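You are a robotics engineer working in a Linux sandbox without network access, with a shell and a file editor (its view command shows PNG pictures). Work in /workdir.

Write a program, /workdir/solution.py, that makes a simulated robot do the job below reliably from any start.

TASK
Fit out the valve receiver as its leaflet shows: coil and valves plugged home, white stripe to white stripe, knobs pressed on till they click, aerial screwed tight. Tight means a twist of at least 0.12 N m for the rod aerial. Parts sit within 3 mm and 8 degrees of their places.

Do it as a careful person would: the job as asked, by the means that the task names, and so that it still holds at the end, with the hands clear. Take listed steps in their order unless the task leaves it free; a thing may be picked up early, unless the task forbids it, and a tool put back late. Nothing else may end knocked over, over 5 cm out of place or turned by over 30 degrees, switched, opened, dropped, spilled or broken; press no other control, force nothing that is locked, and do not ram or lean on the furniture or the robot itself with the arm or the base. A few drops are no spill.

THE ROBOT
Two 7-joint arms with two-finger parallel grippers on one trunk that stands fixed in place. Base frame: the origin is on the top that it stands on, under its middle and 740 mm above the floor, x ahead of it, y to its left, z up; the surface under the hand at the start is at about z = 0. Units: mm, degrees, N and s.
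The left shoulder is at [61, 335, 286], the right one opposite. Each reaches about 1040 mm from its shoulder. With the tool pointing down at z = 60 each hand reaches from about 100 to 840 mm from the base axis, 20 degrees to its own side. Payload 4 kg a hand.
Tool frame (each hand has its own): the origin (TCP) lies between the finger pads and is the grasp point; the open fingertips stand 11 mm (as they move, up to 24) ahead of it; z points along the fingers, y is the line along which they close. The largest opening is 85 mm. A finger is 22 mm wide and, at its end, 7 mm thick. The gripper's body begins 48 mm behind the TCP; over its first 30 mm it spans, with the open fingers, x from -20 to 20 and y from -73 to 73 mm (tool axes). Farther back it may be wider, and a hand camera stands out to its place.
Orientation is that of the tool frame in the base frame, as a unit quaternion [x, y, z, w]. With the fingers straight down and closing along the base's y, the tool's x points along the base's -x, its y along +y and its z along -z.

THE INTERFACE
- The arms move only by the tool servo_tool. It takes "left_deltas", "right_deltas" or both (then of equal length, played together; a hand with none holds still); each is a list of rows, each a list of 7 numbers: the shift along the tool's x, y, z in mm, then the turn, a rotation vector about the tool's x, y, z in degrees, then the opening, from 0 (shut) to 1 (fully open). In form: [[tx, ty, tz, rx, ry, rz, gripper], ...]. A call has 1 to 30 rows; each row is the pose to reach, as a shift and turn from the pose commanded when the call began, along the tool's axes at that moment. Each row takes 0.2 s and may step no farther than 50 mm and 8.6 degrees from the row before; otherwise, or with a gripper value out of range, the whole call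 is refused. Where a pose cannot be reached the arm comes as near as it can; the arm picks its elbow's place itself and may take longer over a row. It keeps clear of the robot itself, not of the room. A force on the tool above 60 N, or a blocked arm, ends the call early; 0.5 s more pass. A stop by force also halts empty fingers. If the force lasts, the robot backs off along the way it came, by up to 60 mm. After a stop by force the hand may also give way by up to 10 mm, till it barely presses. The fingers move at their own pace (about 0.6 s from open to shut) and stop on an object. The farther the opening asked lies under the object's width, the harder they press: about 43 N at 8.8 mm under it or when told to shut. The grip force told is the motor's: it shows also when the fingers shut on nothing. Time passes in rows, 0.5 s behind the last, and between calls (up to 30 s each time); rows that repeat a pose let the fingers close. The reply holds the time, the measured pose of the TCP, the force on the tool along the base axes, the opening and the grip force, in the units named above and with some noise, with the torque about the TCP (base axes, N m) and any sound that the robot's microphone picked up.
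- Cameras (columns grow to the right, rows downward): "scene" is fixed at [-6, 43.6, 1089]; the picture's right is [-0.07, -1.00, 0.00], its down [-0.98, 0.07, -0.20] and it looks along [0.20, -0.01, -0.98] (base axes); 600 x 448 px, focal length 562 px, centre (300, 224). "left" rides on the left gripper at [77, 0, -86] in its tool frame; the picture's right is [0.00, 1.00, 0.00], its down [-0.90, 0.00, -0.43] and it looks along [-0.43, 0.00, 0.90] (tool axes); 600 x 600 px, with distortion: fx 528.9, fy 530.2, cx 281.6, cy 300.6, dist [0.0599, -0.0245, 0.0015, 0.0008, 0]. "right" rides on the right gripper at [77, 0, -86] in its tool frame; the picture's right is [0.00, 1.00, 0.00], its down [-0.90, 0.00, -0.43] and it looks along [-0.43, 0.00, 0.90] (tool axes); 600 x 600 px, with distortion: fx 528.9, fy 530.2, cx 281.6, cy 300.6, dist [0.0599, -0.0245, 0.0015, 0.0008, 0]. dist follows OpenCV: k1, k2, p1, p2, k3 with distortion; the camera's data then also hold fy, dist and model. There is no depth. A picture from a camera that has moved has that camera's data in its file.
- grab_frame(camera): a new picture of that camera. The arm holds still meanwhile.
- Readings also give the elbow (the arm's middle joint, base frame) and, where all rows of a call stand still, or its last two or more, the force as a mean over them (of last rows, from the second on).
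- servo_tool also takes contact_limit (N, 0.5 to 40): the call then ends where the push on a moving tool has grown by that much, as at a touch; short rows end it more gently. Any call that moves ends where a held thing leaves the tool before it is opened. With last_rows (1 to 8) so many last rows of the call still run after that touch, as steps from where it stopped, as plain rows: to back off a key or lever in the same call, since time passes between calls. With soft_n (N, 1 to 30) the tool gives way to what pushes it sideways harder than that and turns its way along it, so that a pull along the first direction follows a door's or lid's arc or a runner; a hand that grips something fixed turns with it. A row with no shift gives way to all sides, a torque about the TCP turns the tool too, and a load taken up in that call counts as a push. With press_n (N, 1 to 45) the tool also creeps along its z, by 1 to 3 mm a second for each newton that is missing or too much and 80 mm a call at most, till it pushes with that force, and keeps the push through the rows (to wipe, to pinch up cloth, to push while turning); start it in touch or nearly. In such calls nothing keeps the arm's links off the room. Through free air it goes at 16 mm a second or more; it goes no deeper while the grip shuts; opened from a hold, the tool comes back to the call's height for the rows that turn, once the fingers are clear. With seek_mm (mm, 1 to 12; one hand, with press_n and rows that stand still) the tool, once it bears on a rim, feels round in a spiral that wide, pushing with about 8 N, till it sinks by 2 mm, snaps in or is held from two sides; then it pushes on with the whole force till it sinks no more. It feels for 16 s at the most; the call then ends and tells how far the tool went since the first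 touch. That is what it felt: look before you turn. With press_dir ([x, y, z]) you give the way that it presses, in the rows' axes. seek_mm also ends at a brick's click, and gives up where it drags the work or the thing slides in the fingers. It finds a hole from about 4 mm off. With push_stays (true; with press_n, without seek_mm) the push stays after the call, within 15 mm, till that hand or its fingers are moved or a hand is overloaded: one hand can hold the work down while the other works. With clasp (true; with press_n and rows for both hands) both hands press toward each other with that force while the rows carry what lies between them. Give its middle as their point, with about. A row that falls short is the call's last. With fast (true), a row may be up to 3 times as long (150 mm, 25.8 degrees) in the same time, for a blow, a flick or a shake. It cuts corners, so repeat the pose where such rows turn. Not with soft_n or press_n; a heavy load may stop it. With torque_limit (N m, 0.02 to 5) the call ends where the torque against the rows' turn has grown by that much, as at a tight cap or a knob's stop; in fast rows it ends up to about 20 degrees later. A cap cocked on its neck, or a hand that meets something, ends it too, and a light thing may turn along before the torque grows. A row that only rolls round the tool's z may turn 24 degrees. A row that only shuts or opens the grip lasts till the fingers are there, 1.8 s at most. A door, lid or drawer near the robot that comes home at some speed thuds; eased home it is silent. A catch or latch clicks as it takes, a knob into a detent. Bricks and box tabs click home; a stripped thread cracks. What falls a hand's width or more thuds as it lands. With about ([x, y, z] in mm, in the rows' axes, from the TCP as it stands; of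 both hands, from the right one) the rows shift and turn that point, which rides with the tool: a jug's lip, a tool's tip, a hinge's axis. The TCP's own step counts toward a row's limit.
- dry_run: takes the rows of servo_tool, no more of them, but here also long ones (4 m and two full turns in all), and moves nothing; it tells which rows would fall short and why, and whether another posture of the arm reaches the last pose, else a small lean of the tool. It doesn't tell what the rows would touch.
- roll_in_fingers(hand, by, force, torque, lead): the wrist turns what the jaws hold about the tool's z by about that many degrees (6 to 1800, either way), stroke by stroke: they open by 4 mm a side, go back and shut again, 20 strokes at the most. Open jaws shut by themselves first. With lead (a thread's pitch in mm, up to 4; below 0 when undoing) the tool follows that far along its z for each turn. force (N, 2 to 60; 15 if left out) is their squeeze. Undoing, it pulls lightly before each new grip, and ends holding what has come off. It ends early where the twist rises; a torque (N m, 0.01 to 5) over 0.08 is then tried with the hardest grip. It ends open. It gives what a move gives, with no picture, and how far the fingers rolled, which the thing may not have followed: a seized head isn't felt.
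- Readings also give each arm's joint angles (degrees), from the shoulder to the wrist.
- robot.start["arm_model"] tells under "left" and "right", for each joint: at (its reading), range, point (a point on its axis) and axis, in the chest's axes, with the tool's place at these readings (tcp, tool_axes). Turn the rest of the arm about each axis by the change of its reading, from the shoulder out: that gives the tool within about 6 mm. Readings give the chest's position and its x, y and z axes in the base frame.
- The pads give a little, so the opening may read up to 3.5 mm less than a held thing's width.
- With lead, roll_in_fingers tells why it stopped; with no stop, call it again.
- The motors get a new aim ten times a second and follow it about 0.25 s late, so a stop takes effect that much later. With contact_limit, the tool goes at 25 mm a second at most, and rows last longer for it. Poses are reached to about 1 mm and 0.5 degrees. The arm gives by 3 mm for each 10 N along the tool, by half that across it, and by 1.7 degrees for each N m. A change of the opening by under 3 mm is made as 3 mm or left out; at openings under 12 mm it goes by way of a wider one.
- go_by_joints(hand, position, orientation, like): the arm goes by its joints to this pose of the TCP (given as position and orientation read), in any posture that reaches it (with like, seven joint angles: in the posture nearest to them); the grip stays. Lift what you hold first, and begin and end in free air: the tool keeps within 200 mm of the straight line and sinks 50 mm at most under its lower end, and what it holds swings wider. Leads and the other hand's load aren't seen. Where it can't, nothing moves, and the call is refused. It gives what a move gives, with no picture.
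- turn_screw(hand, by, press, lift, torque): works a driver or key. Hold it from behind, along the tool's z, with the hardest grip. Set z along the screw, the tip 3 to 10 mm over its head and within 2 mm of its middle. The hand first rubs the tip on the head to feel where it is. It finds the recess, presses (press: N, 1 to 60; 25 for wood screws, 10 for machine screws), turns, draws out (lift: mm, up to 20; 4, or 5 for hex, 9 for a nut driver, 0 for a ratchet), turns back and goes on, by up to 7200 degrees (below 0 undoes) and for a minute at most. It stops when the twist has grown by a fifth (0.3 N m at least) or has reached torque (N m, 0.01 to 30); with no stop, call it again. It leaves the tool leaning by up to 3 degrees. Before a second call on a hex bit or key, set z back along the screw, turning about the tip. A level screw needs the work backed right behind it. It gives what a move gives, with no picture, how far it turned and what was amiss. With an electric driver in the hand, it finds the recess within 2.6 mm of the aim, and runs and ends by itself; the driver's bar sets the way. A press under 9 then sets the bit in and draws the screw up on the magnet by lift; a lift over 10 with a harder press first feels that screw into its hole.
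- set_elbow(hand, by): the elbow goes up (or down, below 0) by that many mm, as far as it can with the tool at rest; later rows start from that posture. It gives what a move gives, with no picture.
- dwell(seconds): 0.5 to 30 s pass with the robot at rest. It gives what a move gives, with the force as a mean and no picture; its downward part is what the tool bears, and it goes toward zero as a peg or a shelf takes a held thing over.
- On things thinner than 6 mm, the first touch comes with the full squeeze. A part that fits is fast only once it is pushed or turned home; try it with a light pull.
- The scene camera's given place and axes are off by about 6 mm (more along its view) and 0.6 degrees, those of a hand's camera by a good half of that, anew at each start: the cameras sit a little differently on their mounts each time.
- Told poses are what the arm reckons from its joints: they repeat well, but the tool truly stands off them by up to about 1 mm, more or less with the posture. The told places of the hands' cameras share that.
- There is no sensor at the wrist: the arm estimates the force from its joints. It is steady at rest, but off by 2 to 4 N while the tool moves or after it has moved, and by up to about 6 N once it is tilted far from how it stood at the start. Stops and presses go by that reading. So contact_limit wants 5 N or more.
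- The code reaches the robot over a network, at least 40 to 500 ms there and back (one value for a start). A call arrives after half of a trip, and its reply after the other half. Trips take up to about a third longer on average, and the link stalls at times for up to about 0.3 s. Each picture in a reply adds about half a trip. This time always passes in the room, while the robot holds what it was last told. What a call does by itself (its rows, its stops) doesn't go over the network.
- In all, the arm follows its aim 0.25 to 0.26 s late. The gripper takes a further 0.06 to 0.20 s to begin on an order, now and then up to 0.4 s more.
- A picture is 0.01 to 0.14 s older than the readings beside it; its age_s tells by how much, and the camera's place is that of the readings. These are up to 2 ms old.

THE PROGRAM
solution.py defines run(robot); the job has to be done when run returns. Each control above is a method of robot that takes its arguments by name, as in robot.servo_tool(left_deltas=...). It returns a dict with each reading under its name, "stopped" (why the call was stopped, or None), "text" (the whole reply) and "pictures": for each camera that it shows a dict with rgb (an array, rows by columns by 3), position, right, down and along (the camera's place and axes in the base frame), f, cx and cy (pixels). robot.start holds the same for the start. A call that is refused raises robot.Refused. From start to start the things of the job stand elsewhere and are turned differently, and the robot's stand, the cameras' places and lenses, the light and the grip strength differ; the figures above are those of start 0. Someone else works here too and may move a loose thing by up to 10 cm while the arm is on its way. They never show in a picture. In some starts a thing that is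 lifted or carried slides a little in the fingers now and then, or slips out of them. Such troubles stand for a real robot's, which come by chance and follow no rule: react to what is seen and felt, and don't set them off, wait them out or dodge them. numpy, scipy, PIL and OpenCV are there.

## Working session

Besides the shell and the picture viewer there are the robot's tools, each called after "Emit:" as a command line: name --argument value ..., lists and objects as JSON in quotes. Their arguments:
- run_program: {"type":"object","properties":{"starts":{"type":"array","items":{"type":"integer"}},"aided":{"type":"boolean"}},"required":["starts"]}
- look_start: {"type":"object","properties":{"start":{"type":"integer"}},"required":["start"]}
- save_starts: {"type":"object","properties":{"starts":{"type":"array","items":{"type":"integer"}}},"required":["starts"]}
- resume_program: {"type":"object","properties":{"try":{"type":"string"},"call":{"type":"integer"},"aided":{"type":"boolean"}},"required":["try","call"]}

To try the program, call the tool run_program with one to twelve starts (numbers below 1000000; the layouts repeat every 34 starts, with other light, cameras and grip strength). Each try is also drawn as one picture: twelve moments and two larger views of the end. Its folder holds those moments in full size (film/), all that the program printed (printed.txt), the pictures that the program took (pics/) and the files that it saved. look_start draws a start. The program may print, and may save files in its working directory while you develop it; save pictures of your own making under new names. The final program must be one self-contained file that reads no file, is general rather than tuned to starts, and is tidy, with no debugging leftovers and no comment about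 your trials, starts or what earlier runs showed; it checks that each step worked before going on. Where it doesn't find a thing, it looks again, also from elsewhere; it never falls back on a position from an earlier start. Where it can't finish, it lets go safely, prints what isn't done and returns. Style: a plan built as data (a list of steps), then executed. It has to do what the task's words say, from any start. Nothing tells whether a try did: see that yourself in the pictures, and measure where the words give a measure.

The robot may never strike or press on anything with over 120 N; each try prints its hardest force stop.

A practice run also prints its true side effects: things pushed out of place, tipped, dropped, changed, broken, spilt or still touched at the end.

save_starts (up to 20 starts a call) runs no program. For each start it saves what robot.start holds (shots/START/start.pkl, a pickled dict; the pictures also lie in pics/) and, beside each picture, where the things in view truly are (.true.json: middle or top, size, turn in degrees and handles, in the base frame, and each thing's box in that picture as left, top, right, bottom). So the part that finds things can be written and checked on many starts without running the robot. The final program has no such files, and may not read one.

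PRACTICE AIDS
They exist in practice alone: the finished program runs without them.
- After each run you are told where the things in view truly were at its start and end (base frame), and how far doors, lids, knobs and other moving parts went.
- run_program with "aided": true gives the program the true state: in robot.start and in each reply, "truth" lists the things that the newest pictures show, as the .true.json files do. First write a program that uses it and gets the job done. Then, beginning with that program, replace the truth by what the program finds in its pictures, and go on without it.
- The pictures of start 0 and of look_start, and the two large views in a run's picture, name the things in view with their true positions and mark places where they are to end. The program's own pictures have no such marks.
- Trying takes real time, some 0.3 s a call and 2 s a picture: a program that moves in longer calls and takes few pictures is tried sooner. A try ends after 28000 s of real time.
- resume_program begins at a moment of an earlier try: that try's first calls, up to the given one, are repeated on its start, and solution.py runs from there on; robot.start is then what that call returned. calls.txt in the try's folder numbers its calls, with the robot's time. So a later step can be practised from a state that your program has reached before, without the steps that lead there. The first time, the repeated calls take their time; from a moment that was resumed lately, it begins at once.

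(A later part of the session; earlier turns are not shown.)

```bash
cd /workdir && sed -n 1,270p dev/s8_job.py
```

```text
# ---------------------------------------------------------------------------------------------
# The job
# ---------------------------------------------------------------------------------------------

SEARCH_ORDER = [RED, ORANGE_KNOB, COIL, AERIAL, GOLD, CREAM_KNOB, SILVER, CLEAR]  # the plainest first
SURVEY = [("left", 310), ("right", -450), ("right", -200), ("left", 50)]
LINE_UP = 100.0  # how far above its place a part is brought first
ENTERED = {"valve": 10.3, "knob": 7.0}  # a part that stands prouder than this has missed its holes or its shaft
TEST_TWIST = 0.15  # N m, a quarter more than counts as tight


class Job:
    def __init__(self, robot):
        self.scene = Scene()
        self.left, self.right = self.hands = [Hand(robot, side, self.scene) for side in ("left", "right")]
        self.left.other, self.right.other = self.right, self.left
        self.failed_grasps, self.overview, self.doubts = [], [], collections.Counter()

    # Looking

    def look_over_table(self, lean=0.0):
        """Pictures of the whole table from high above, looking back towards the robot by so many degrees."""
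        views = []
        for side, y in SURVEY:
            hand = getattr(self, side)
            if abs(y - hand.other.pose[1, 3]) < 330:
                hand.other.park()
            hand.travel(aimed((340 + 3 * lean, y, 500), turn(y=lean)[:3, :3] @ -UP, (1, 0, 0)))
            if not hand.part:
                hand.set_jaws(FULL_OPENING)
            views.append(hand.look().behind(moved(hand.part.solids, hand.pose @ hand.hold) if hand.part else []))
        return views

    def find_receiver(self):
        for lean in (0, 20, -10):
            self.overview = self.look_over_table(lean)
            if self.scene.find_board(self.overview) and self.scene.find_cabinet(self.overview):
                return
        raise Trouble("the receiver is not to be seen")

    def calibrate(self):
        """Find how each camera sits on its hand, by turning the hand over the cabinet."""
        scene, views, slack = self.scene, [], (3, 3, 1.5, 1, 1, 1)
        for hand in self.hands:
            hand.other.park()
            middle, own = np.r_[scene.cabinet[:2, 3], CRUISE + 30], []
            for swing in sorted((-110, 0, 110), key=lambda swing: swing * hand.sign):
                hand.travel(pointing_down(middle, hand.arm.outward(middle) + swing))
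                own.append(hand.look())
            if not scene.confirm_cabinet(own[-1:]):
                scene.find_cabinet(own)
            found = scene.fit_cabinet(scene.cabinet, own, slack, (3, 0.4), (5, 3, 2, 1, 0.5))
            if found.support < OUTLINE_SEEN:
                raise Trouble(f"the {hand.side} camera does not show the cabinet where it should")
            scene.cabinet = found.pose
            views += self.remount(found.mounts, own)
        found = scene.fit_cabinet(scene.cabinet, views + self.overview, slack, (3, 0.4), (2, 1, 0.5, 0.3))
        if found.support >= OUTLINE_SEEN:
            scene.cabinet = found.pose
            self.remount(found.mounts, [])

    def remount(self, mounts, views):
        """Correct the cameras' places on the hands, and the views that were taken with them."""
        for side, mount in mounts.items():
            getattr(self, side).mount = getattr(self, side).mount @ mount
        self.overview, views = ([view.at(view.pose @ mounts.get(view.camera, np.eye(4))) for view in group]
                                for group in (self.overview, views))
        return views

    def find_parts(self):
        self.scene.find_board(self.overview)
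        missing = [part for part in SEARCH_ORDER if not self.scene.find(part, self.overview)]
        if missing:
            views = self.look_over_table(20)
            for part in missing:
                self.scene.find(part, views)

    def find_again(self, part):
        scene = self.scene
        for lean in (0, 20, -10):
            views = self.look_over_table(lean)
            if not scene.confirm_cabinet(views):
                scene.find_cabinet(views)
            for other in SEARCH_ORDER:
                if other in scene.loose and max(scene.in_sight(other, view) for view in views) > 0.6:
                    if not scene.confirm(other, views):
                        del scene.loose[other]
                if other not in scene.seated and other not in scene.loose:
                    scene.find(other, views, (BOARD_TOP, CABINET_TOP + PANEL) if other is part else (BOARD_TOP,))
            if part in scene.loose:
                return
        raise Trouble(f"the {part.name} is not to be seen")

    def look_twice(self, hand, place, onward=()):
        """Pictures from beside a pose and from the pose itself, so that depth can be told."""
        sides = [pose(80 * unit(way * place[:3, axis] * (1, 1, 0))) @ place for axis in (1, 0) for way in (1, -1)]
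        sides = [side for side in sides if clearance(placed(hand.body(), side), hand.surroundings()) > 15
                 and hand.posture([side, place], hand.beyond_own_arm()) is not None]
        views = []
        for stop, then in [(side, [place]) for side in sides[:1]] + [(place, onward)]:
            hand.travel(stop, then)
            views.append(hand.look())
        return views

    # Getting hold of a part

    def holder(self, part):
        return next((hand for hand in self.hands if hand.part is part), None)

    def fitters(self, part):
        """The hands that reach the part's place."""
        tools = np.array([pointing_down(apply(self.scene.seat(part), (part.crown + rise) * UP))
                          for rise in (15, 25 + LINE_UP)])
        return [hand for hand in self.hands if hand.arm.reaches(tools).all()] or self.hands

    def choose_grasp(self, part, before=None):
        """A grasp from which the part can go on to its place, or else one to move it into the open with."""
        place, failed = self.scene.loose[part], self.failed_grasps
        pickers = [hand if upright(place) else hand.other for hand in self.fitters(part)]
        choices = [(best_grasp(part, place, pickers, False, failed, before), 0)]
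        if choices[0][0] is None or choices[0][0].cost > 40:
            choices.append((best_grasp(part, place, self.hands, True, failed, before), 20))
            choices.append((None if upright(place) else best_shove(part, place, self.hands, failed, before), 30))
        choices = [(grasp.cost + bother, grasp) for grasp, bother in choices if grasp]
        if not choices:
            failed.clear()
            del self.scene.loose[part]
            raise Trouble(f"there is no room to take hold of the {part.name}")
        return min(choices, key=lambda choice: choice[0])[1]

    def see_closely(self, part, views):
        """Bring what is in sight up to date, and make sure of the part."""
        scene = self.scene
        if scene.gone_from(part, views[-1]):
            del views[:-1]
        scene.refresh(views)
        if not scene.confirm(part, views) and not scene.find(part, views):
            del scene.loose[part]
            raise Trouble(f"the {part.name} is not where it was")

    def close_in(self, part):
        """Bring a hand to just above the part, looking on the way; returns the grasp."""
        grasp = self.choose_grasp(part)

        def stands(views):
            """Plan the grasp afresh; tells whether it has stayed much the same."""
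            nonlocal grasp
            self.see_closely(part, views)
            before, grasp = grasp, self.choose_grasp(part, grasp)
            return grasp.hand is before.hand and max(apart(before.tool, grasp.tool)) < 30

        for _ in range(12):
            hand = grasp.hand
            hand.other.park()
            hand.set_jaws(grasp.opening)
            self.failed_grasps.append(grasp)
            if not all(hand.guard_allows(goal) for goal in (grasp.hover(), grasp.above(), grasp.tool)):
                grasp = self.choose_grasp(part)
                continue
            views = self.look_twice(hand, grasp.hover(), [grasp.above(), grasp.tool])
            self.failed_grasps.pop()
            if stands(views):
                hand.set_jaws(grasp.opening)
                hand.settle(grasp.hover())
                hand.settle(grasp.above())
                if stands(views + [hand.look()]):
                    return grasp
                hand.withdraw(0)
        raise Trouble(f"the {part.name} keeps turning up elsewhere")

    def pick_up(self, part):
        """Lift a loose part, or roll it aside where the fingers have no room yet."""
        scene = self.scene
        if part not in scene.loose:
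            self.find_again(part)
        grasp = self.close_in(part)
        hand = grasp.hand
        self.failed_grasps.append(grasp)
        hand.set_jaws(grasp.opening)
        hand.settle(grasp.above())
        if grasp.shove is not None:
            hand.settle(shift(z=15) @ grasp.tool)
            hand.touch_down(shift(z=-5) @ grasp.tool, 1.5, 5.0)
            hand.slide(pose(grasp.shove) @ hand.aim, 2.0)
            scene.loose[part] = pose(grasp.shove / 2) @ scene.loose[part]
        elif hand.touch_down(grasp.tool, force=8) > 3:
            raise Trouble(f"something is in the way of the fingers at the {part.name}")
        else:
            hand.grip(part, scene.loose[part], grasp.width)
            del scene.loose[part]
        self.failed_grasps.clear()
        hand.slide(shift(z=25) @ hand.aim, 8)
        hand.withdraw(0)

    def put_down(self, hand):
        part = hand.part
        hand.other.park()
        tool = spot_for(hand)
        hand.travel(hand.raised(tool), [tool])
        hand.settle(shift(z=35) @ tool)
        hand.touch_down(shift(z=-8) @ tool, 2.0, 5.0)
        self.scene.loose[part] = hand.pose @ hand.hold
        hand.release(20)
        hand.withdraw()

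    def check_hold(self, hand, views, loose=(0.0, 0.0)):
        """Bring the part's pose in the hand up to date from views taken at the hand's present pose."""
        part, views = hand.part, [view.at(inverse(hand.pose) @ view.pose) for view in views]
        pads = shift(z=fingertip(hand.width) - 11)
        best = None
        for slid, swung in [(0, 0), (0, 12), (0, -12), (8, 0), (-8, 0), (0, 25), (0, -25), (16, 0), (-16, 0)]:
            guess = pads @ turn(y=swung) @ inverse(pads) @ hand.hold @ shift(z=slid)
            found = fit(part, guess, views, (2, 2, 3, 3, 3, 0), loose)
            if best is None or found.support > best.support + 0.03:
                best = found
        if best.support < 0.25:
            raise Trouble(f"the {part.name} does not show in the {hand.side} hand")
        hand.hold = best.pose
        return best.support

    def hand_over(self, giver):
        """The other hand takes the part by its crown."""
        taker, part = giver.other, giver.part
        self.check_hold(giver, [giver.look()])
        solids = self.scene.solids() + MAST
        meeting = next((place for place in meetings(giver)
                        if giver.posture([place], solids) is not None and taking(giver, place)), None)
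        if meeting is None:
            return self.put_down(giver)
        taker.park()
        giver.travel(meeting)
        grasp = taking(giver, meeting)
        taker.set_jaws(grasp.opening)
        taker.travel(grasp.tool @ shift(z=part.crown - part.length - 25), [grasp.tool])
        self.check_hold(giver, [giver.look(), taker.look()], (0.7, 0.1))
        grasp = taking(giver, giver.pose, taker.pose[:3, 0])
        if grasp is None or apart(taker.pose, grasp.tool)[1] > 40:
            raise Trouble(f"the {part.name} has shifted in the {giver.side} hand")
        taker.settle(grasp.tool @ shift(z=part.crown - part.length - 10))
        if taker.touch_down(grasp.tool, force=8) > 3:
            raise Trouble(f"something is in the way of the fingers at the {part.name}")
        taker.grip(part, giver.pose @ giver.hold, grasp.width)
        giver.release(30)
        giver.slide(giver.aim @ shift(z=-50))

    def fetch(self, part):
        """Get the part into a hand that holds it from above and reaches its place; returns that hand."""
        for _ in range(8):
            hand = self.holder(part)
            if hand is None:
                self.pick_up(part)
            elif hand.holds_from_above() and hand in self.fitters(part):
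                return hand
            elif not hand.holds_from_above() and hand.held_at() < part.waist + 8 and hand.other in self.fitters(part):
                self.hand_over(hand)
            else:
                self.put_down(hand)
        raise Trouble(f"the {part.name} cannot be taken by its top")

    def glimpse(self, hand, view, guess):
        """The fit of the held part in a view of the hand's own camera."""
        return fit(hand.part, guess, [view.at(inverse(hand.pose) @ view.pose)], (2, 2, 2, 2, 2, 0))

    def inspect(self, hand):
        """Show the held part to the other camera from all sides, to find its foot and, on a valve, its stripe.

        Returns how the part shows meanwhile in the hand's own camera.
        """
```

```bash
cd /workdir && sed -n 270,510p dev/s8_job.py; cat dev/wrap.py; cat tmp/L; cat tmp/ed.py
```

```text
        """
        part, viewer, views = hand.part, hand.other, []
        show = frame(STAGE, (0, hand.sign, 1), (-1, 0, 0))
        shows = [show @ turn(z=spin) @ turn(y=180) @ shift(z=-hand.hold[2, 3]) for spin in (-120, 0, 120)]
        if hand.joints[6] > 0:
            shows.reverse()
        if np.linalg.norm(hand.pose[:3, 3] - STAGE) > 150:
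            viewer.park()
            hand.travel(shows[0])
        viewer.set_jaws(FULL_OPENING)
        viewer.travel(frame(apply(show, (0, 0, -5)), (0, hand.sign, -1), -show[:3, 2]) @ shift(z=-62))
        for place in shows:
            hand.travel(place)
            view = viewer.look()
            views.append(view.at(inverse(hand.pose) @ view.pose))
        found = max((fit(part, hand.hold @ shift(z=slid), views, (2, 2, 4, 3, 3, 0), (1.5, 0.3))
                     for slid in (0, -6, 6, -12)), key=lambda found: found.support)
        if found.support < 0.4:
            self.check_hold(hand, [hand.look(), viewer.look()], (0.7, 0.1))
            raise Trouble(f"the {part.name} has shifted in the {hand.side} hand")
        if part.kind == "valve":
            azimuth = stripe_azimuth(found.pose, found.views)
            if azimuth is None:
                raise Trouble(f"the stripe of the {part.name} does not show")
            found = fit(dataclasses.replace(part, keyed=True), found.pose @ turn(z=azimuth + 90), found.views,
                        (1, 1, 1, 1, 1, 3), (1.0, 0.2), (1.0, 0.6, 0.35))
        hand.hold = found.pose
        return self.glimpse(hand, hand.look(), hand.hold)

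    # Putting a part in its place

    def check_slip(self, hand, view, before):
        """Make sure that the part still sits in the fingers as it did at its inspection."""
        now = self.glimpse(hand, view, before.pose)
        points = hand.part.balls[:, :3]
        old, new = (now.views[0].sees(apply(place, points))[0] for place in (before.pose, now.pose))
        drift = np.median(np.linalg.norm(new - old, axis=1))
        if (drift > 5 or now.support < 0.5 * before.support) and self.doubts[hand.part] < 2:
            self.doubts[hand.part] += 1
            raise Trouble(f"the {hand.part.name} has shifted in the {hand.side} hand")
        return drift, now.support, before.support

    def line_up(self, hand):
        """Bring the held part to just above its place; returns the tool's pose with the part at home."""
        part, scene, views = hand.part, self.scene, []
        glimpse = None if part.kind == "knob" else self.inspect(hand)
        hand.other.park()
        yaws = [0] if part.kind == "valve" else range(0, 360, 10)
        tools = [scene.seat(part) @ turn(z=yaw) @ inverse(hand.hold) for yaw in yaws]
        try:
            turned = inverse(scene.seat(part)) @ roomiest(hand, tools, hand.width + 12, part, LINE_UP) @ hand.hold
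        except Trouble:
            self.put_down(hand)
            raise

        def tool(rise):
            return scene.seat(part) @ shift(z=rise) @ turned @ inverse(hand.hold)

        hand.travel(tool(LINE_UP), [tool(0)])
        for rise in (LINE_UP, 40):
            hand.settle(tool(rise))
            view, before = hand.look(), scene.cabinet
            if glimpse:
                self.check_slip(hand, view, glimpse)
            else:
                self.check_hold(hand, [view])
            views.append(view.behind(moved(part.solids, hand.pose @ hand.hold)))
            if not scene.confirm_cabinet(views) or apart(before, scene.cabinet)[0] > 8:
                hand.withdraw(0)
                self.find_receiver()
                raise Trouble("the cabinet is not where it was")
        hand.settle(tool(24))
        return tool(0)

    def standing_proud(self, hand):
        return (inverse(self.scene.seat(hand.part)) @ hand.pose @ hand.hold)[2, 3]

    def let_go(self, hand):
        self.scene.seated.append(hand.part)
        hand.release()
        hand.slide(shift(z=30) @ hand.aim, 10)

    def push_home(self, part):
        """Plug in a valve or press on a knob."""
        hand = self.fetch(part)
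        home = self.line_up(hand)
        down, hand.snapped = -self.scene.cabinet[:3, 2], False
        hand.touch_down(home, 2.0)
        hand.push(down, 14, self.standing_proud(hand) + 2)
        if not hand.snapped and self.standing_proud(hand) > ENTERED[part.kind]:
            hand.feel_for_hole(down)
        if not hand.snapped and self.standing_proud(hand) > ENTERED[part.kind]:
            hand.slide(shift(z=30) @ hand.aim, 8)
            raise Trouble(f"the {part.name} does not go into its place")
        hand.push(down, 40, self.standing_proud(hand) + 2)
        self.let_go(hand)
        if not hand.snapped:
            self.press_down(hand, part)
        hand.withdraw(0)

    def press_down(self, hand, part):
        """Press a part that stands in its place home with the shut fingertips."""
        down, hand.snapped = -self.scene.cabinet[:3, 2], False
        self.scene.seated.remove(part)
        self.scene.loose[part] = self.scene.seat(part) @ shift(z=3)
        tool = upright_over(hand, part, part.length, 0)
        hand.withdraw(0)
        hand.set_jaws(0)
        hand.travel(shift(z=50) @ tool, [tool])
        hand.settle(shift(z=20) @ tool)
        hand.touch_down(shift(z=-3) @ tool, 2.0)
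        hand.push(down, 52, 10)
        proud = (tool - hand.pose)[:3, 3] @ down
        hand.slide(shift(z=30) @ hand.aim, 10)
        if not hand.snapped and abs(proud) > 1.8:
            raise Trouble(f"the {part.name} does not go home")
        del self.scene.loose[part]
        self.scene.seated.append(part)
        return proud

    def set_on_stud(self, part):
        hand = self.fetch(part)
        hand.touch_down(self.line_up(hand), 1.5, 5.0)
        if not 2.5 < self.standing_proud(hand) < 9:
            hand.slide(shift(z=30) @ hand.aim, 8)
            raise Trouble(f"the {part.name} does not sit on its stud")
        self.scene.seated.append(part)
        hand.release(18)
        return hand

    def screw_on(self, part):
        if part in self.scene.seated:
            hand = min(self.fitters(part), key=lambda hand: apart(hand.pose, self.scene.seat(part))[0])
        else:
            hand = self.set_on_stud(part)
        grip = upright_over(hand, part, part.crown, 7)
        hand.withdraw(0)
        hand.other.park()
        hand.set_jaws(25)
        hand.travel(shift(z=60) @ grip, [grip])
        try:
            self.run_down(hand, part, grip)
            self.tighten(hand, part, grip)
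        finally:
            hand.set_jaws(25)
        hand.withdraw(0)

    def run_down(self, hand, part, grip):
        """Roll the aerial down its thread, turn by turn, till it stiffens."""
        for turns in range(10):
            hand.settle(shift(z=max(0, 5 - turns)) @ grip, 15)
            reply = hand.command("roll_in_fingers", hand=hand.side, by=360, force=30, torque=TEST_TWIST, lead=1.0)
            hand.opening = hand.width
            if "on nothing" in reply["text"]:
                self.scene.seated.remove(part)
                raise Trouble(f"the {part.name} is not on its stud")
            if turns >= 3 and (reply["strokes"] > 5 or "stopped" in reply["text"]):
                return

    def tighten(self, hand, part, grip):
        """Turn the aerial on with the full grip till it keeps holding against the twist, then till the fingers slip."""
        def stroke(**options):
            hand.set_jaws(17)
            hand.settle(grip @ turn(z=-20))
            hand.set_jaws(0)
            if hand.width < 3:
                self.scene.seated.remove(part)
                raise Trouble(f"the {part.name} is not on its stud")
            return hand.slide(grip @ turn(z=20), **options)

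        held = 0
        for _ in range(30):
            held = held + 1 if stroke(torque_limit=TEST_TWIST) else 0
            if held == 3:
                stroke()
                stroke()
                return
        raise Trouble(f"the {part.name} does not hold against {TEST_TWIST} N m")

    def clear_hands(self):
        for hand in self.hands:
            hand.withdraw()
        for hand in self.hands:
            hand.park()

    def recover(self, afresh):
        """Take the hands out of harm's way; to begin afresh, they put down what they hold."""
        for hand in sorted(self.hands, key=lambda hand: hand.part is not None):
            hand.withdraw(0 if hand.part else 60)
        for hand in self.hands:
            if hand.part and afresh:
                self.put_down(hand)


PLAN = [
    ("find the receiver", Job.find_receiver),
    ("calibrate the cameras", Job.calibrate),
    ("find the parts", Job.find_parts),
    ("plug in the green coil", Job.push_home, COIL),
    ("plug in the red valve", Job.push_home, RED),
    ("plug in the gold valve", Job.push_home, GOLD),
    ("plug in the silver valve", Job.push_home, SILVER),
    ("plug in the clear valve", Job.push_home, CLEAR),
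    ("press on the cream knob", Job.push_home, CREAM_KNOB),
    ("press on the orange knob", Job.push_home, ORANGE_KNOB),
    ("screw on the aerial", Job.screw_on, AERIAL),
    ("take the hands clear", Job.clear_hands),
]
TRIES = 8


def attempt(job, action, *arguments):
    """Try a step till it has worked; returns whether it has."""
    for tries in range(1, TRIES + 1):
        try:
            action(job, *arguments)
            return True
        except Trouble as trouble:
            print(f"Trouble: {trouble}.")
            with contextlib.suppress(Trouble):
                job.recover(afresh=tries % 4 == 0)
    return False


def run(robot):
    job = Job(robot)
    for done, (_, action, *arguments) in enumerate(PLAN):
        if not attempt(job, action, *arguments):
            with contextlib.suppress(Trouble):
                job.clear_hands()
            print("Not done: " + "; ".join(name for name, *_ in PLAN[done:]) + ".")
            return
    print("The receiver is fitted out.")


# ======================= DEV ONLY =======================
import pickle as _pk, time as _time, traceback as _tb, builtins as _bi
np.set_printoptions(suppress=True, precision=1, linewidth=200)
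_LOG = []; _T = [0.0]; _DEPTH = [0]; _STOP_AFTER = globals().get('_STOP_AFTER')
def log(*a): _LOG.append(f"{_T[0]:6.1f} " + '  ' * _DEPTH[0] + ' '.join(str(x) for x in a))
def _six(T): return np.r_[T[:3, 3], rotation_vector(T)]
class _Rec:
    def __init__(s, robot):
        s.r = robot; s.start = robot.start; s.Refused = robot.Refused; s.calls = []; s.truth = {}
    def __getattr__(s, name):
        def call(**k):
            try: r = getattr(s.r, name)(**k)
            except s.Refused as e:
                s.calls.append((name, k, str(e))); log('REFUSED', name, e); raise
            _T[0] = r.get('t', _T[0])
            q = dict(r); q['pictures'] = {c: {a: b for a, b in p.items() if a != 'rgb'} for c, p in r.get('pictures', {}).items()}
            s.calls.append((name, k, q))
            if name == 'dry_run': log(f'#{len(s.calls)} dry', r['text'][-90:])
            elif name != 'grab_frame':
                h = k.get('hand') or ('left' if 'left_deltas' in k else 'right')
                extra = [l[:110] for l in r['text'].split('\n') if not l.startswith(('left', 'right', 'chest', 't:'))]
                opts = {a: b for a, b in k.items() if a in ('contact_limit', 'press_n', 'seek_mm', 'by', 'torque_limit')}
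                log(f'#{len(s.calls)}', name[:5], h[0], np.array(r[h + '_position']), 'J', np.round(r[h + '_joint angles']).astype(int), 'F', np.array(r[h + '_force']), 'w', r[h + '_grip_width'], r[h + '_gripper_force'], 'tz', r[h + '_ft_torque'][2], opts or '', *extra)
            else: log(f'#{len(s.calls)} pic', k['camera'])
            return r
        return call
def _trace(cls, name, after=None):
    f = getattr(cls, name)
    def g(*a, **k):
        lab = ' '.join(getattr(x, 'name', None) or getattr(x, 'side', '') for x in a if isinstance(x, (Part, Hand)))
        if after is None: log('>', name, lab); _DEPTH[0] += 1
        try: r = f(*a, **k)
        except Trouble as e:
            if not getattr(e, 'seen', 0): e.seen = 1; log('TROUBLE', e)
            raise
        finally:
            if after is None: _DEPTH[0] -= 1
        if after: log(name, lab, after(r, *a))
        return r
    g.__name__ = name; setattr(cls, name, g)
_fit0 = fit
FITS = []
def fit(shape, start, views, *a, **k):
    r = _fit0(shape, start, views, *a, **k); _fit0.last = r; FITS.append((shape, start, r, len(_LOG))); del FITS[:-1]; return r
def _sc(part, S, V): return f"{judge(part, S.loose[part], S.clear_of_others(part, V))[0]:.2f} {S.loose[part][:3, 3]} {np.round(S.loose[part][:3, 2] * 100).astype(int)}" if part in S.loose else '-'
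for _n in 'find_receiver calibrate find_parts find_again close_in pick_up put_down hand_over inspect line_up push_home plug_in press_on screw_on clear_hands recover set_on_stud run_down tighten check_seats press_down look_twice'.split():
    if hasattr(Job, _n): _trace(Job, _n)
_trace(Scene, 'find', lambda r, S, p, V, *a: f'{r} ' + _sc(p, S, V))
_trace(Scene, 'confirm', lambda r, S, p, V: f'{r} ' + _sc(p, S, V))
_trace(Scene, 'find_cabinet', lambda r, S, V: f'{r} {_six(S.cabinet) if r else 0}')
_trace(Scene, 'confirm_cabinet', lambda r, S, V: f'{_fit0.last.support:.2f} {_six(S.cabinet)}')
_trace(Job, 'choose_grasp', lambda g, J, p, *a: f'{g.hand.side} cost {g.cost:.0f} {"" if g.shove is None else g.shove} w {g.width:.0f}/{g.opening:.0f} at {g.tool[:3, 3]} lean {angle_between(g.tool[:3, 2], -UP):.0f} on part {(inverse(J.scene.loose[p]) @ g.tool)[:3, 3]}')
_trace(Job, 'check_hold', lambda r, J, h, *a: f'{r:.2f} {h.hold[:3, 3]} {np.round(h.hold[:3, 2] * 100, 1)}')
_trace(Job, 'standing_proud', lambda r, J, h: _six(inverse(J.scene.seat(h.part)) @ h.pose @ h.hold))
_trace(Job, 'check_slip', lambda r, *a: np.round(np.array(r) * (1, 100, 100), 1))
_trace(Job, 'press_down', lambda r, *a: f'proud {r:.1f}')
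_trace(Job, 'inspect', lambda r, J, h: f'{h.hold[:3, 3]} {np.round(h.hold[:3, 2] * 100, 1)}')
_sa0 = stripe_azimuth
def stripe_azimuth(*a):
    r = _sa0(*a); f = _fit0.last; log('stripe', r, f'{f.support:.2f}', f.pose[:3, 3], np.round(f.pose[:3, 2] * 100, 1), *[_six(m) for m in f.mounts.values()]); return r
PLAN[:] = [(n, getattr(Job, a.__name__), *r) for n, a, *r in PLAN]
if _STOP_AFTER: del PLAN[_STOP_AFTER:]
_run0 = run; _init0 = Job.__init__; JOB = []
def _init(s, r): _init0(s, r); JOB.append(s)
Job.__init__ = _init
def print(*a):
    log('PRINT', *a); _bi.print(f'[{_T[0]:.0f}]', *a)
def run(robot, save=True):
    rec = _Rec(robot); t0 = _time.process_time()
    try: _run0(rec)
    except Exception: print(_tb.format_exc()[-900:])
    finally:
        if save:
            open('log.txt', 'w').write('\n'.join(_LOG))
            st = dict(robot.start); st['pictures'] = {}
            S = JOB[0].scene
            _pk.dump(dict(start=st, calls=rec.calls, scene=(S.board, S.leaflet, S.cabinet, {p.name: T for p, T in S.loose.items()}), mounts=[h.mount for h in JOB[0].hands]), open('rec.pkl', 'wb'))
        _bi.print(f'cpu {_time.process_time() - t0:.0f} t {_T[0]:.0f}')
#!/bin/bash
# L run start t0 t1 [width]
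awk -v a=$3 -v b=$4 '$1>=a && $1<=b' /workdir/runs/$1_start$2/log.txt | sed -E 's/ +/ /g; s/\[ /[/g; s/ \]/]/g; s/contact_limit/cl/; s/stopped in row.*as was asked.*/STOP/' | cut -c1-${5:-140}
import glob
def sub(old, new, count=1):
    hits = [f for f in sorted(glob.glob('/workdir/dev/s[0-9]_*.py')) + ['/workdir/dev/wrap.py'] if old in open(f).read()]
    assert len(hits) == 1, (hits, old[:80])
    s = open(hits[0]).read(); assert s.count(old) == count, (s.count(old), old[:80])
    open(hits[0], 'w').write(s.replace(old, new))
def func(name, new, indent='    '):
    """replace a whole def"""
    import re
    pat = re.compile(rf'^{indent}def {name}\(.*?(?=^\n*{indent}(?:def |@|# )|^\n*[^\s]|\Z)', re.S | re.M)
    hits = [f for f in sorted(glob.glob('/workdir/dev/s[0-9]_*.py')) if pat.search(open(f).read())]
    assert len(hits) == 1, (hits, name)
    s = open(hits[0]).read(); assert len(pat.findall(s)) == 1, name
    m = pat.search(s); open(hits[0], 'w').write(s[:m.start()] + (new.strip('\n') + '\n' if new else '') + s[m.end():])
```

```bash
cd /workdir && for s in 2 3 17 30 0 1 6 9; do echo "== $s"; cat runs/023_start$s/printed.txt | cut -c1-120 | head -40; done
```

```text
== 2
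[320] Trouble: the red valve has shifted in the right hand.
[357] Trouble: the red valve has shifted in the right hand.
[465] Trouble: the gold valve slipped out of the right hand.
[884] Trouble: the clear valve does not go home.
[897] Trouble: the clear valve is not where it was.
[1222] Trouble: the orange knob slipped out of the right hand.
[1289] Trouble: the right hand did not get hold of the orange knob.
[1443] Trouble: the rod aerial does not sit on its stud.
[1486] Trouble: the rod aerial has shifted in the right hand.
[1572] Trouble: the right hand did not get where it should.
[1575] Trouble: the right arm finds no free way.
[1576] Trouble: the right arm finds no free way.
[1578] Trouble: the right arm finds no free way.
[1578] Trouble: the right arm finds no free way.
[1578] Trouble: the right arm finds no free way.
[1591] Not done: screw on the aerial; take the hands clear.
cpu 119 t 1591
== 3
[302] Trouble: the left arm does not reach the place of the red valve.
[604] Trouble: the silver valve has shifted in the right hand.
[605] Trouble: the left arm finds no free way.
[605] Trouble: the left arm finds no free way.
[605] Trouble: the left arm finds no free way.
[749] Trouble: the silver valve does not go home.
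[764] Trouble: the silver valve is not where it was.
[862] Trouble: the silver valve is not where it was.
[960] Trouble: the silver valve is not where it was.
[970] Not done: plug in the silver valve; plug in the clear valve; press on the cream knob; press on the orange knob; sc
cpu 87 t 970
== 17
[461] Trouble: the green coil cannot be taken by its top.
[605] Trouble: the green coil slipped out of the right hand.
[818] Trouble: the red valve slipped out of the left hand.
[942] Trouble: the red valve has shifted in the right hand.
[944] Trouble: the left arm finds no free way.
[944] Trouble: the left arm finds no free way.
[1325] Trouble: the silver valve has shifted in the right hand.
[1511] Trouble: the clear valve has shifted in the right hand.
[1920] Trouble: the right hand did not get where it should.
[1924] Trouble: the right arm finds no free way.
[1928] Trouble: the right arm finds no free way.
[1930] Trouble: the right arm finds no free way.
[1931] Trouble: the right arm finds no free way.
[2023] Trouble: the right hand did not get where it should.
[2027] Trouble: the right arm finds no free way.
[2030] Trouble: the right arm finds no free way.
[2045] Not done: screw on the aerial; take the hands clear.
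cpu 205 t 2045
== 30
[241] Trouble: the right arm finds no free way.
[241] Trouble: the right arm finds no free way.
[259] Trouble: the right arm finds no free way.
[273] Trouble: the right arm finds no free way.
[275] Trouble: there is no room to take hold of the red valve.
[356] Trouble: the right arm finds no free way.
[363] Trouble: the left arm finds no free way.
[367] Trouble: the left arm finds no free way.
[375] Not done: plug in the red valve; plug in the gold valve; plug in the silver valve; plug in the clear valve; press 
cpu 71 t 375
== 0
[84] Trouble: the right camera does not show the cabinet where it should.
[138] Trouble: the right camera does not show the cabinet where it should.
[192] Trouble: the right camera does not show the cabinet where it should.
[246] Trouble: the right camera does not show the cabinet where it should.
[300] Trouble: the right camera does not show the cabinet where it should.
[354] Trouble: the right camera does not show the cabinet where it should.
[408] Trouble: the right camera does not show the cabinet where it should.
[462] Trouble: the right camera does not show the cabinet where it should.
[469] Not done: calibrate the cameras; find the parts; plug in the green coil; plug in the red valve; plug in the gold v
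cpu 13 t 469
== 1
[539] Trouble: the silver valve has shifted in the right hand.
[541] Trouble: the left arm finds no free way.
[541] Trouble: the left arm finds no free way.
[541] Trouble: the left arm finds no free way.
[1000] Trouble: the right hand did not get where it should.
[1003] Trouble: the right arm finds no free way.
[1005] Trouble: the right arm finds no free way.
[1007] Trouble: the right arm finds no free way.
[1007] Trouble: the right arm finds no free way.
[1007] Trouble: the right arm finds no free way.
[1007] Trouble: the right arm finds no free way.
[1007] Trouble: the right arm finds no free way.
[1023] Not done: screw on the aerial; take the hands clear.
cpu 69 t 1023
== 6
[56] Trouble: the left camera does not show the cabinet where it should.
[83] Trouble: the left camera does not show the cabinet where it should.
[109] Trouble: the left camera does not show the cabinet where it should.
[135] Trouble: the left camera does not show the cabinet where it should.
[161] Trouble: the left camera does not show the cabinet where it should.
[187] Trouble: the left camera does not show the cabinet where it should.
[214] Trouble: the left camera does not show the cabinet where it should.
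[240] Trouble: the left camera does not show the cabinet where it should.
[246] Not done: calibrate the cameras; find the parts; plug in the green coil; plug in the red valve; plug in the gold v
cpu 5 t 246
== 9
[957] Trouble: the right hand did not get where it should.
[961] Trouble: the right arm finds no free way.
[962] Trouble: the right arm finds no free way.
[964] Trouble: the right arm finds no free way.
[964] Trouble: the right arm finds no free way.
[964] Trouble: the right arm finds no free way.
[964] Trouble: the right arm finds no free way.
[964] Trouble: the right arm finds no free way.
[980] Not done: screw on the aerial; take the hands clear.
cpu 58 t 980
```

```bash
cd /workdir && grep -n "screw_on\|set_on_stud" runs/023_start2/log.txt | head; tmp/L 023 17 100 470 150 | grep -v "pic \|go_by\|dry\|confirm" | head -120
```

```text
937:1373.8 > screw_on rod aerial
938:1373.8   > set_on_stud rod aerial
994:1444.8 > screw_on rod aerial
995:1444.8   > set_on_stud rod aerial
1018:1488.3 > screw_on rod aerial
1019:1488.3   > set_on_stud rod aerial
1059:1573.7 > screw_on rod aerial
1065:1576.4 > screw_on rod aerial
1070:1578.1 > screw_on rod aerial
1074:1578.1 > screw_on rod aerial
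 113.5 #25 servo r [321.5 14.3 249.6] J [54 20 1 93 0 67 -109] F [0.3 0.5 0.6] w 0.0 31.8 tz -0.05 
 113.5 > look_twice right
 123.1 choose_grasp green coil right cost 10 [28. -1.1 -0.] w 0/0 at [414.1 -120.4 67.4] lean 0 on part [-39.6 3. 37.1]
 128.8 #33 servo r [413.8 -120.1 245.] J [30 17 -1 98 0 65 -33] F [0.5 -0.1 1.5] w 0.0 32.2 tz 0.05 
 130.7 #34 servo r [414.1 -120.4 127.] J [30 27 -1 108 0 44 -33] F [0.2 1.2 0.8] w 0.0 32.2 tz 0.13 
 130.7 choose_grasp green coil right cost 11 [28. -1.2 0.] w 0/0 at [413.9 -120.5 67.6] lean 0 on part [-39.6 3. 37.2]
 136.7 #36 servo r [414.1 -120.4 127.3] J [30 27 -1 108 0 44 -33] F [0.4 1. 0.8] w 0.0 32.4 tz 0.12 
 138.2 #37 servo r [413.6 -120.8 82.7] J [30 32 -1 111 1 37 -33] F [-0.1 1.2 1.3] w 0.0 32.3 tz 0.21 
 142.4 #38 servo r [414.4 -120.2 64.9] J [30 34 -1 112 1 34 -33] F [-0.2 0.2 2.] w 0.0 32.2 tz 0.07 {'cl': 5.0} STOP
 146.3 #39 servo r [442.5 -121.6 64.7] J [28 36 -1 107 1 37 -31] F [-1.4 0.7 1.9] w 0.0 32.6 tz 0.26 
 148.5 #40 servo r [442.1 -121.5 89.9] J [28 33 -1 106 1 40 -31] F [1.5 0.9 1.3] w 0.0 31.7 tz 0.02 
 150.7 #41 servo r [441.6 -121.5 243.7] J [28 20 -1 94 0 66 -31] F [0.6 1.4 0.2] w 0.0 32.1 tz 0.17 
 150.7 > pick_up green coil
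 150.7 > close_in green coil
 150.7 choose_grasp green coil right cost 27 w 29/37 at [437.7 -146.6 44.3] lean 24 on part [-17.7 -7.9 11.]
 153.3 #42 servo r [441.6 -121.5 243.8] J [28 20 -1 93 0 66 -31] F [0.4 1.6 0.3] w 36.6 0.0 tz 0.17 
 153.3 > look_twice right
 162.8 find green coil True 0.47 [413.7 -156.1 26.4] [3 100 2]
 162.8 choose_grasp green coil right cost 22 [16. -0.6 0.] w 0/0 at [417.9 -120.5 66.6] lean 0 on part [-39.6 -3. 36.5]
 170.4 #50 servo r [461.5 -150.2 244.8] J [16 37 0 71 -10 94 -107] F [-0.1 -0.1 0.7] w 0.0 32.9 tz 0.16 
 170.4 > look_twice right
 180.0 choose_grasp green coil right cost 15 [16. -0.5 0.] w 0/0 at [417.9 -120.4 67.3] lean 0 on part [-39.6 -3. 37.1]
 185.7 #58 servo r [417.7 -120.9 244.7] J [29 18 -2 97 0 65 -32] F [-0.3 0.9 0.1] w 0.0 31.5 tz 0.16 
 187.6 #59 servo r [417.5 -120.7 127.4] J [29 27 -2 108 1 45 -33] F [-0.3 0.8 1.] w 0.0 32.1 tz 0.03 
 187.6 choose_grasp green coil right cost 15 [16. -0.6 0.] w 0/0 at [417.8 -120.5 67.4] lean 0 on part [-39.6 -3. 37.1]
 193.4 #61 servo r [417.4 -120.7 127.7] J [29 27 -1 108 1 45 -33] F [0.5 0.1 1.4] w 0.0 32.1 tz 0.03 
 195.0 #62 servo r [418. -120.5 82.5] J [29 32 -1 110 1 38 -33] F [0.4 0.9 0.9] w 0.0 32.2 tz 0.09 
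 199.1 #63 servo r [418.6 -120.6 64.9] J [29 34 -1 111 1 35 -33] F [-0.7 2.1 0.8] w 0.0 32.1 tz 0.04 {'cl': 5.0} STOP
 201.9 #64 servo r [434.2 -121.6 64.9] J [28 36 -1 108 1 36 -32] F [0. 0.5 0.5] w 0.0 32.0 tz 0.15 
 203.9 #65 servo r [434.1 -121. 89.6] J [28 33 -1 107 1 40 -32] F [1. 0.9 0.9] w 0.0 32.1 tz 0.11 
 206.1 #66 servo r [434. -120.9 243.7] J [28 20 -2 94 0 66 -32] F [-0.6 3.1 0.8] w 0.0 32.5 tz 0.08 
 206.1 > pick_up green coil
 206.1 > close_in green coil
 206.1 choose_grasp green coil right cost 8 [28. -1. 0.] w 0/0 at [419.8 -120.6 67.4] lean 0 on part [-39.6 3. 37.1]
 206.1 > look_twice right
 214.9 choose_grasp green coil right cost 15 [16. -0.5 0.] w 0/0 at [417.9 -120.6 67.3] lean 0 on part [-39.6 -3. 37.]
 220.5 #74 servo r [417.7 -120.8 244.5] J [28 18 -2 97 1 65 -33] F [-0.9 2.5 0.7] w 0.0 31.9 tz 0.02 
 222.5 #75 servo r [417.7 -121. 127.2] J [30 27 -1 108 0 45 -32] F [-0.3 1.1 2.9] w 0.0 31.9 tz 0.05 
 222.5 choose_grasp green coil right cost 15 [16. -0.6 0.] w 0/0 at [417.7 -120.7 67.4] lean 0 on part [-39.6 -3. 37.2]
 228.2 #77 servo r [417.8 -120.9 127.4] J [30 27 0 108 0 45 -32] F [-0.5 1.4 3.2] w 0.0 32.3 tz 0.07 
 229.8 #78 servo r [417.8 -121. 82.2] J [30 32 0 110 0 38 -32] F [0.6 1.5 0.6] w 0.0 32.4 tz 0.16 
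 233.8 #79 servo r [418. -120.8 65.1] J [30 34 0 111 0 35 -32] F [-0.8 0.4 1.4] w 0.0 31.9 tz 0.06 {'cl': 5.0} STOP
 236.7 #80 servo r [434. -120.7 65.1] J [29 36 0 108 0 36 -31] F [-0.9 0.5 1.1] w 0.0 32.5 tz 0.1 
 238.7 #81 servo r [433.6 -121.1 90.1] J [29 33 0 107 0 40 -31] F [0.8 1.7 0.1] w 0.0 32.4 tz 0.06 
 240.8 #82 servo r [433.8 -121.4 243.8] J [29 20 0 94 0 66 -31] F [0. 1.4 0.] w 0.0 32.6 tz 0.09 
 240.8 > pick_up green coil
 240.8 > close_in green coil
 240.8 choose_grasp green coil right cost 8 [28. -1. 0.] w 0/0 at [419.7 -120.7 67.4] lean 0 on part [-39.6 3. 37.2]
 240.8 > look_twice right
 249.8 choose_grasp green coil right cost 15 [16. -0.6 0.] w 0/0 at [417.8 -120.3 66.5] lean 0 on part [-39.6 -3. 37.]
 255.2 #90 servo r [418.5 -120.2 244.7] J [29 18 -1 97 0 65 -33] F [1.1 0.3 2.2] w 0.0 32.1 tz -0.02 
 257.1 #91 servo r [417.7 -120.4 126.4] J [29 28 -1 108 1 45 -33] F [0.9 1.7 1.2] w 0.0 32.1 tz 0.1 
 257.1 choose_grasp green coil right cost 15 [16. -0.5 0.] w 0/0 at [417.7 -120.5 67.1] lean 0 on part [-39.6 -3. 37.1]
 263.1 #93 servo r [417.7 -120.3 126.7] J [29 28 -1 108 1 45 -33] F [0.8 1.8 1.4] w 0.0 32.2 tz 0.1 
 264.7 #94 servo r [417.6 -120.6 81.9] J [29 32 -1 110 1 38 -33] F [-0.1 0.6 1.8] w 0.0 32.8 tz 0.18 
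 268.8 #95 servo r [418.1 -120.4 65.] J [29 34 -1 111 1 35 -33] F [-0.2 1.3 2.7] w 0.0 32.1 tz 0.14 {'cl': 5.0} STOP
 271.7 #96 servo r [433.8 -120.9 64.8] J [28 36 -1 108 1 36 -32] F [0.2 1.4 -1.] w 0.0 32.3 tz 0.05 
 273.6 #97 servo r [433.6 -121.2 89.3] J [28 33 -1 107 1 40 -32] F [-0.7 1. 0.3] w 0.0 31.7 tz -0.04 
 275.9 #98 servo r [434.4 -120.5 244.] J [28 20 -2 94 0 66 -32] F [0.5 2.6 0.3] w 0.0 32.3 tz 0.08 
 275.9 > pick_up green coil
 275.9 > close_in green coil
 275.9 choose_grasp green coil right cost 8 [28. -0.9 0.] w 0/0 at [419.7 -120.6 67.1] lean 0 on part [-39.6 3. 37.1]
 275.9 > look_twice right
 284.3 choose_grasp green coil right cost 15 [16. -0.5 0.] w 0/0 at [417.9 -120.5 67.1] lean 0 on part [-39.6 -3. 37.1]
 289.7 #106 servo r [418.3 -120.6 245.] J [28 18 -2 97 1 65 -33] F [0.4 2.5 0.2] w 0.0 32.3 tz -0.06 
 291.7 #107 servo r [417.6 -120.5 126.9] J [30 27 0 108 0 45 -32] F [-0.4 1.7 1.4] w 0.0 32.6 tz 0.09 
 291.7 choose_grasp green coil right cost 15 [16. -0.5 0.] w 0/0 at [417.8 -120.6 67.3] lean 0 on part [-39.6 -3. 37.2]
 297.4 #109 servo r [417.6 -120.5 127.2] J [30 27 0 108 0 45 -32] F [-0.3 1.7 1.5] w 0.0 32.8 tz 0.1 
 299.1 #110 servo r [417.7 -120.5 82.5] J [30 32 0 110 0 38 -32] F [-0.6 2.1 1.4] w 0.0 31.9 tz 0.05 
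 303.1 #111 servo r [418.2 -120.6 64.8] J [30 34 0 111 0 34 -32] F [-1.3 0.3 4.9] w 0.0 32.2 tz 0.04 {'cl': 5.0}
 305.9 #112 servo r [435. -121.3 65.2] J [29 36 0 108 0 36 -31] F [0.9 -0.6 6.3] w 0.0 32.5 tz -0.03 
 307.9 #113 servo r [434.1 -120.9 87.3] J [29 33 0 108 0 40 -31] F [-1.2 2.8 0.7] w 0.0 31.5 tz -0.16 
 310.1 #114 servo r [433.4 -121.5 243.7] J [29 20 0 95 0 66 -31] F [-0.3 1.4 1.] w 0.0 32.2 tz 0.08 
 310.1 > pick_up green coil
 310.1 > close_in green coil
 310.1 choose_grasp green coil right cost 8 [28. -0.9 0.] w 0/0 at [419.7 -120.6 67.3] lean 0 on part [-39.6 3. 37.2]
 310.1 > look_twice right
 318.9 choose_grasp green coil right cost 8 [27.9 -1.8 0.] w 0/0 at [422.1 -120.6 67.9] lean 0 on part [-39.6 3.1 36.9]
 325.1 #122 servo r [422.1 -121.1 245.] J [29 18 -1 96 0 66 -34] F [0.2 -0.2 2.9] w 0.0 31.7 tz 0.06 
 327.1 #123 servo r [421.9 -120.9 128.] J [29 28 -1 107 0 45 -34] F [-2. 1.8 0.4] w 0.0 31.7 tz 0.01 
 327.1 choose_grasp green coil right cost 8 [27.9 -1.8 0.] w 0/0 at [422. -120.7 67.8] lean 0 on part [-39.6 3.1 37.1]
 333.6 #125 servo r [421.9 -120.9 127.9] J [29 28 -1 107 0 45 -34] F [-2. 1.5 0.4] w 0.0 32.3 tz 0.01 
 335.2 #126 servo r [422.1 -120.9 83.1] J [29 32 -1 110 1 38 -34] F [-1. 2.6 2.] w 0.0 32.3 tz 0.15 
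 339.4 #127 servo r [421.9 -121.2 64.9] J [29 35 -1 111 1 35 -34] F [-0.6 0.4 3.4] w 0.0 32.2 tz 0.16 {'cl': 5.0} STOP
 343.4 #128 servo r [450.1 -122.5 64.6] J [27 37 -1 106 1 38 -32] F [-1.2 1.7 0.7] w 0.0 32.2 tz 0.11 
 345.4 #129 servo r [450.3 -122.9 89.7] J [27 34 -1 105 0 41 -32] F [-0.6 1.2 0.6] w 0.0 32.0 tz 0.06 
 347.5 #130 servo r [449.8 -122.5 244.1] J [27 21 -1 92 0 67 -32] F [-0.5 2. 1.2] w 0.0 31.3 tz -0.02 
 347.5 > pick_up green coil
 347.5 > close_in green coil
 347.5 choose_grasp green coil right cost 18 w 29/49 at [445.2 -147.4 44.8] lean 24 on part [-17.7 -7.9 11.]
 350.1 #131 servo r [449.8 -122.5 243.6] J [27 21 -1 92 0 67 -32] F [-0.5 2.2 1.] w 48.8 0.0 tz -0.02 
 350.1 > look_twice right
 359.8 choose_grasp green coil right cost 16 [27.9 -1.8 -0.] w 0/0 at [422.2 -120.9 67.] lean 0 on part [-39.6 3.1 36.4]
 366.2 #139 servo r [468.8 -151.5 245.3] J [16 37 0 70 -10 95 -109] F [-0.9 0.8 0.9] w 0.0 29.1 tz 0.24 
 366.2 > look_twice right
 375.7 choose_grasp green coil right cost 8 [27.9 -1.8 0.] w 0/0 at [422.2 -121. 68.3] lean 0 on part [-39.6 3.1 36.8]
 382.2 #147 servo r [422.2 -120.9 244.9] J [29 18 -1 96 0 65 -34] F [0.7 0.3 0.5] w 0.0 29.1 tz 0.1 
 384.2 #148 servo r [422.2 -121.2 128.1] J [29 28 -1 107 1 45 -34] F [-0.5 2.2 0.4] w 0.0 29.0 tz 0.08 
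 384.2 choose_grasp green coil right cost 8 [27.9 -1.9 0.] w 0/0 at [422. -121. 67.8] lean 0 on part [-39.6 3.1 37.]
 390.1 #150 servo r [422.1 -121.2 127.3] J [29 28 -1 107 1 45 -34] F [-0.4 2.4 0.2] w 0.0 29.0 tz 0.09 
 391.7 #151 servo r [421.9 -121.1 82.4] J [29 32 -1 110 1 38 -34] F [-0.6 0.6 1.2] w 0.0 28.5 tz 0.0 
 395.9 #152 servo r [422.3 -121. 64.8] J [29 35 -1 111 1 35 -34] F [0.3 0.3 4.1] w 0.0 29.4 tz 0.04 {'cl': 5.0} STOP
 399.8 #153 servo r [449.6 -122.9 64.7] J [27 37 -1 106 1 37 -32] F [0.1 0.1 1.] w 0.0 28.8 tz -0.06 
 401.9 #154 servo r [450.2 -122.6 89.6] J [27 34 -1 105 1 41 -32] F [0.1 1.3 0.5] w 0.0 28.8 tz 0.04 
 404.2 #155 servo r [450.1 -123.7 243.8] J [27 21 -1 92 0 67 -32] F [1.7 1.2 0.7] w 0.0 29.2 tz 0.06 
 404.2 > pick_up green coil
 404.2 > close_in green coil
 404.2 choose_grasp green coil right cost 18 w 29/49 at [445.1 -147.7 44.8] lean 24 on part [-17.7 -7.9 11.]
 406.7 #156 servo r [450.1 -123.6 243.3] J [27 21 -1 92 0 67 -32] F [1.7 1.5 0.7] w 49.6 0.0 tz 0.06 
 406.7 > look_twice right
 416.1 choose_grasp green coil right cost 16 [27.9 -1.7 0.] w 0/0 at [422.7 -121.5 68.] lean 0 on part [-39.6 3.1 36.2]
 422.9 #164 servo r [469.4 -152.1 244.9] J [17 37 1 70 -11 95 -108] F [-0.5 1.1 1.7] w 0.0 30.4 tz 0.14 
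 422.9 > look_twice right
 432.4 choose_grasp green coil right cost 8 [27.9 -1.8 -0.] w 0/0 at [422.4 -121. 68.3] lean 0 on part [-39.6 3.1 36.8]
 438.6 #172 servo r [422.5 -121.5 244.8] J [29 18 0 96 0 66 -33] F [0. 1. 1.1] w 0.0 30.5 tz 0.08 
 440.6 #173 servo r [422. -120.9 128.3] J [29 28 -1 107 0 46 -34] F [0.5 0.9 1.9] w 0.0 31.0 tz 0.06 
 440.6 choose_grasp green coil right cost 8 [27.9 -1.8 0.] w 0/0 at [422.2 -121.1 67.9] lean 0 on part [-39.6 3.1 37.]
 446.7 #175 servo r [421.9 -120.8 127.4] J [29 28 -1 107 0 45 -34] F [-0.2 1.2 2.4] w 0.0 30.4 tz 0.06 
 448.5 #176 servo r [422. -121.6 82.7] J [29 32 0 110 0 38 -34] F [-0.7 1.4 0.7] w 0.0 31.2 tz 0.07 
 452.6 #177 servo r [422.6 -121.5 64.8] J [29 35 0 110 0 35 -33] F [0.3 2.6 1.7] w 0.0 30.4 tz 0.16 {'cl': 5.0} STOP
```

```bash
cd /workdir && ls runs/023_start17/ runs/023_start17/pics | head -40; tmp/L 023 17 100 620 150 | grep "green coil" | grep "confirm\|find" | head -70
```

```text
runs/023_start17/:
calls.txt
film
film.png
log.txt
pics
printed.txt
rec.pkl
solution.py

runs/023_start17/pics:
000_left.json
000_left.png
000_right.json
000_right.png
000_scene.json
000_scene.png
003_left.json
003_left.png
006_right.json
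006_right.png
009_right.json
009_right.png
013_left.json
013_left.png
019_left.json
019_left.png
022_left.json
022_left.png
025_left.json
025_left.png
030_right.json
030_right.png
033_right.json
033_right.png
036_right.json
036_right.png
044_right.json
044_right.png
046_right.json
 123.1 confirm green coil True 0.55 [415.6 -155.7 26.1] [4 100 5]
 130.7 confirm green coil True 0.55 [415.4 -155.7 26.] [4 100 5]
 162.8 confirm green coil False 0.19 [429.4 -156.3 26.] [4 100 5]
 162.8 find green coil True 0.47 [413.7 -156.1 26.4] [3 100 2]
 162.8 confirm green coil True 0.47 [413.6 -156. 26.3] [4 100 2]
 180.0 confirm green coil True 0.53 [413.8 -155.6 26.] [3 100 4]
 187.6 confirm green coil True 0.54 [413.5 -155.6 26.] [3 100 5]
 214.9 confirm green coil True 0.55 [413.3 -155.7 26.] [5 100 4]
 214.9 confirm green coil True 0.55 [413.8 -155.8 26.1] [3 100 4]
 222.5 confirm green coil True 0.55 [413.5 -155.7 25.9] [4 100 5]
 249.8 confirm green coil True 0.54 [413.6 -155.6 25.8] [4 100 3]
 249.8 confirm green coil True 0.54 [413.5 -155.5 25.3] [4 100 4]
 257.1 confirm green coil True 0.55 [413.6 -155.6 25.8] [3 100 5]
 284.3 confirm green coil True 0.54 [413.4 -155.5 25.7] [5 100 4]
 284.3 confirm green coil True 0.54 [413.9 -155.6 25.8] [3 100 4]
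 291.7 confirm green coil True 0.55 [413.6 -155.6 25.9] [3 100 5]
 318.9 confirm green coil True 0.54 [422.8 -156.1 26.8] [6 100 4]
 318.9 confirm green coil True 0.54 [422.8 -156.1 26.9] [6 100 4]
 327.1 confirm green coil True 0.54 [422.7 -156.1 26.6] [7 100 4]
 327.1 confirm green coil True 0.54 [422.7 -156.1 26.6] [7 100 4]
 359.8 confirm green coil True 0.50 [428.6 -156.9 24.8] [8 100 3]
 359.8 confirm green coil True 0.50 [422.9 -156.8 26.8] [6 100 2]
 375.7 confirm green coil True 0.54 [422.9 -156.6 27.6] [6 100 3]
 375.7 confirm green coil True 0.54 [422.9 -156.6 27.5] [6 100 3]
 384.2 confirm green coil True 0.54 [422.6 -156.4 26.6] [7 100 4]
 384.2 confirm green coil True 0.54 [422.6 -156.4 26.6] [7 100 4]
 416.1 confirm green coil True 0.49 [428.3 -158.2 28.1] [9 100 0]
 416.1 confirm green coil True 0.49 [423.5 -157.4 28.] [6 100 1]
 432.4 confirm green coil True 0.54 [423. -156.6 27.6] [6 100 3]
 432.4 confirm green coil True 0.54 [423.1 -156.6 27.5] [6 100 3]
 440.6 confirm green coil True 0.54 [422.8 -156.5 26.8] [7 100 4]
 440.6 confirm green coil True 0.54 [422.9 -156.5 26.7] [7 100 4]
 473.0 confirm green coil True 0.50 [428.6 -158.2 27.8] [9 100 1]
 473.0 confirm green coil True 0.50 [423.2 -157.4 28.1] [6 100 1]
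 489.5 confirm green coil True 0.54 [422.6 -156.2 26.3] [7 100 3]
 489.5 confirm green coil True 0.55 [422.6 -156.2 26.2] [7 100 4]
 497.5 confirm green coil True 0.53 [422.6 -156.3 26.2] [7 100 4]
 497.5 confirm green coil True 0.54 [422.6 -156.3 26.2] [7 100 4]
 529.6 confirm green coil True 0.51 [428.4 -157.2 25.2] [9 100 3]
 529.6 confirm green coil True 0.50 [423.2 -156.9 26.5] [6 100 2]
 545.1 confirm green coil True 0.54 [422.6 -156.5 26.6] [7 100 4]
 545.1 confirm green coil True 0.54 [422.7 -156.5 26.7] [7 100 3]
 553.5 confirm green coil True 0.55 [422.5 -156.5 26.2] [7 100 4]
 553.5 confirm green coil True 0.55 [422.5 -156.5 26.2] [7 100 4]
 585.2 confirm green coil True 0.48 [435.7 -157.7 26.] [11 99 2]
 585.2 confirm green coil True 0.48 [435.7 -157.7 26.] [11 99 2]
 591.1 confirm green coil True 0.45 [436.2 -158.1 27.6] [10 99 1]
 591.1 confirm green coil True 0.46 [436.2 -158.1 27.6] [10 99 1]
 606.5 > find_again green coil
```

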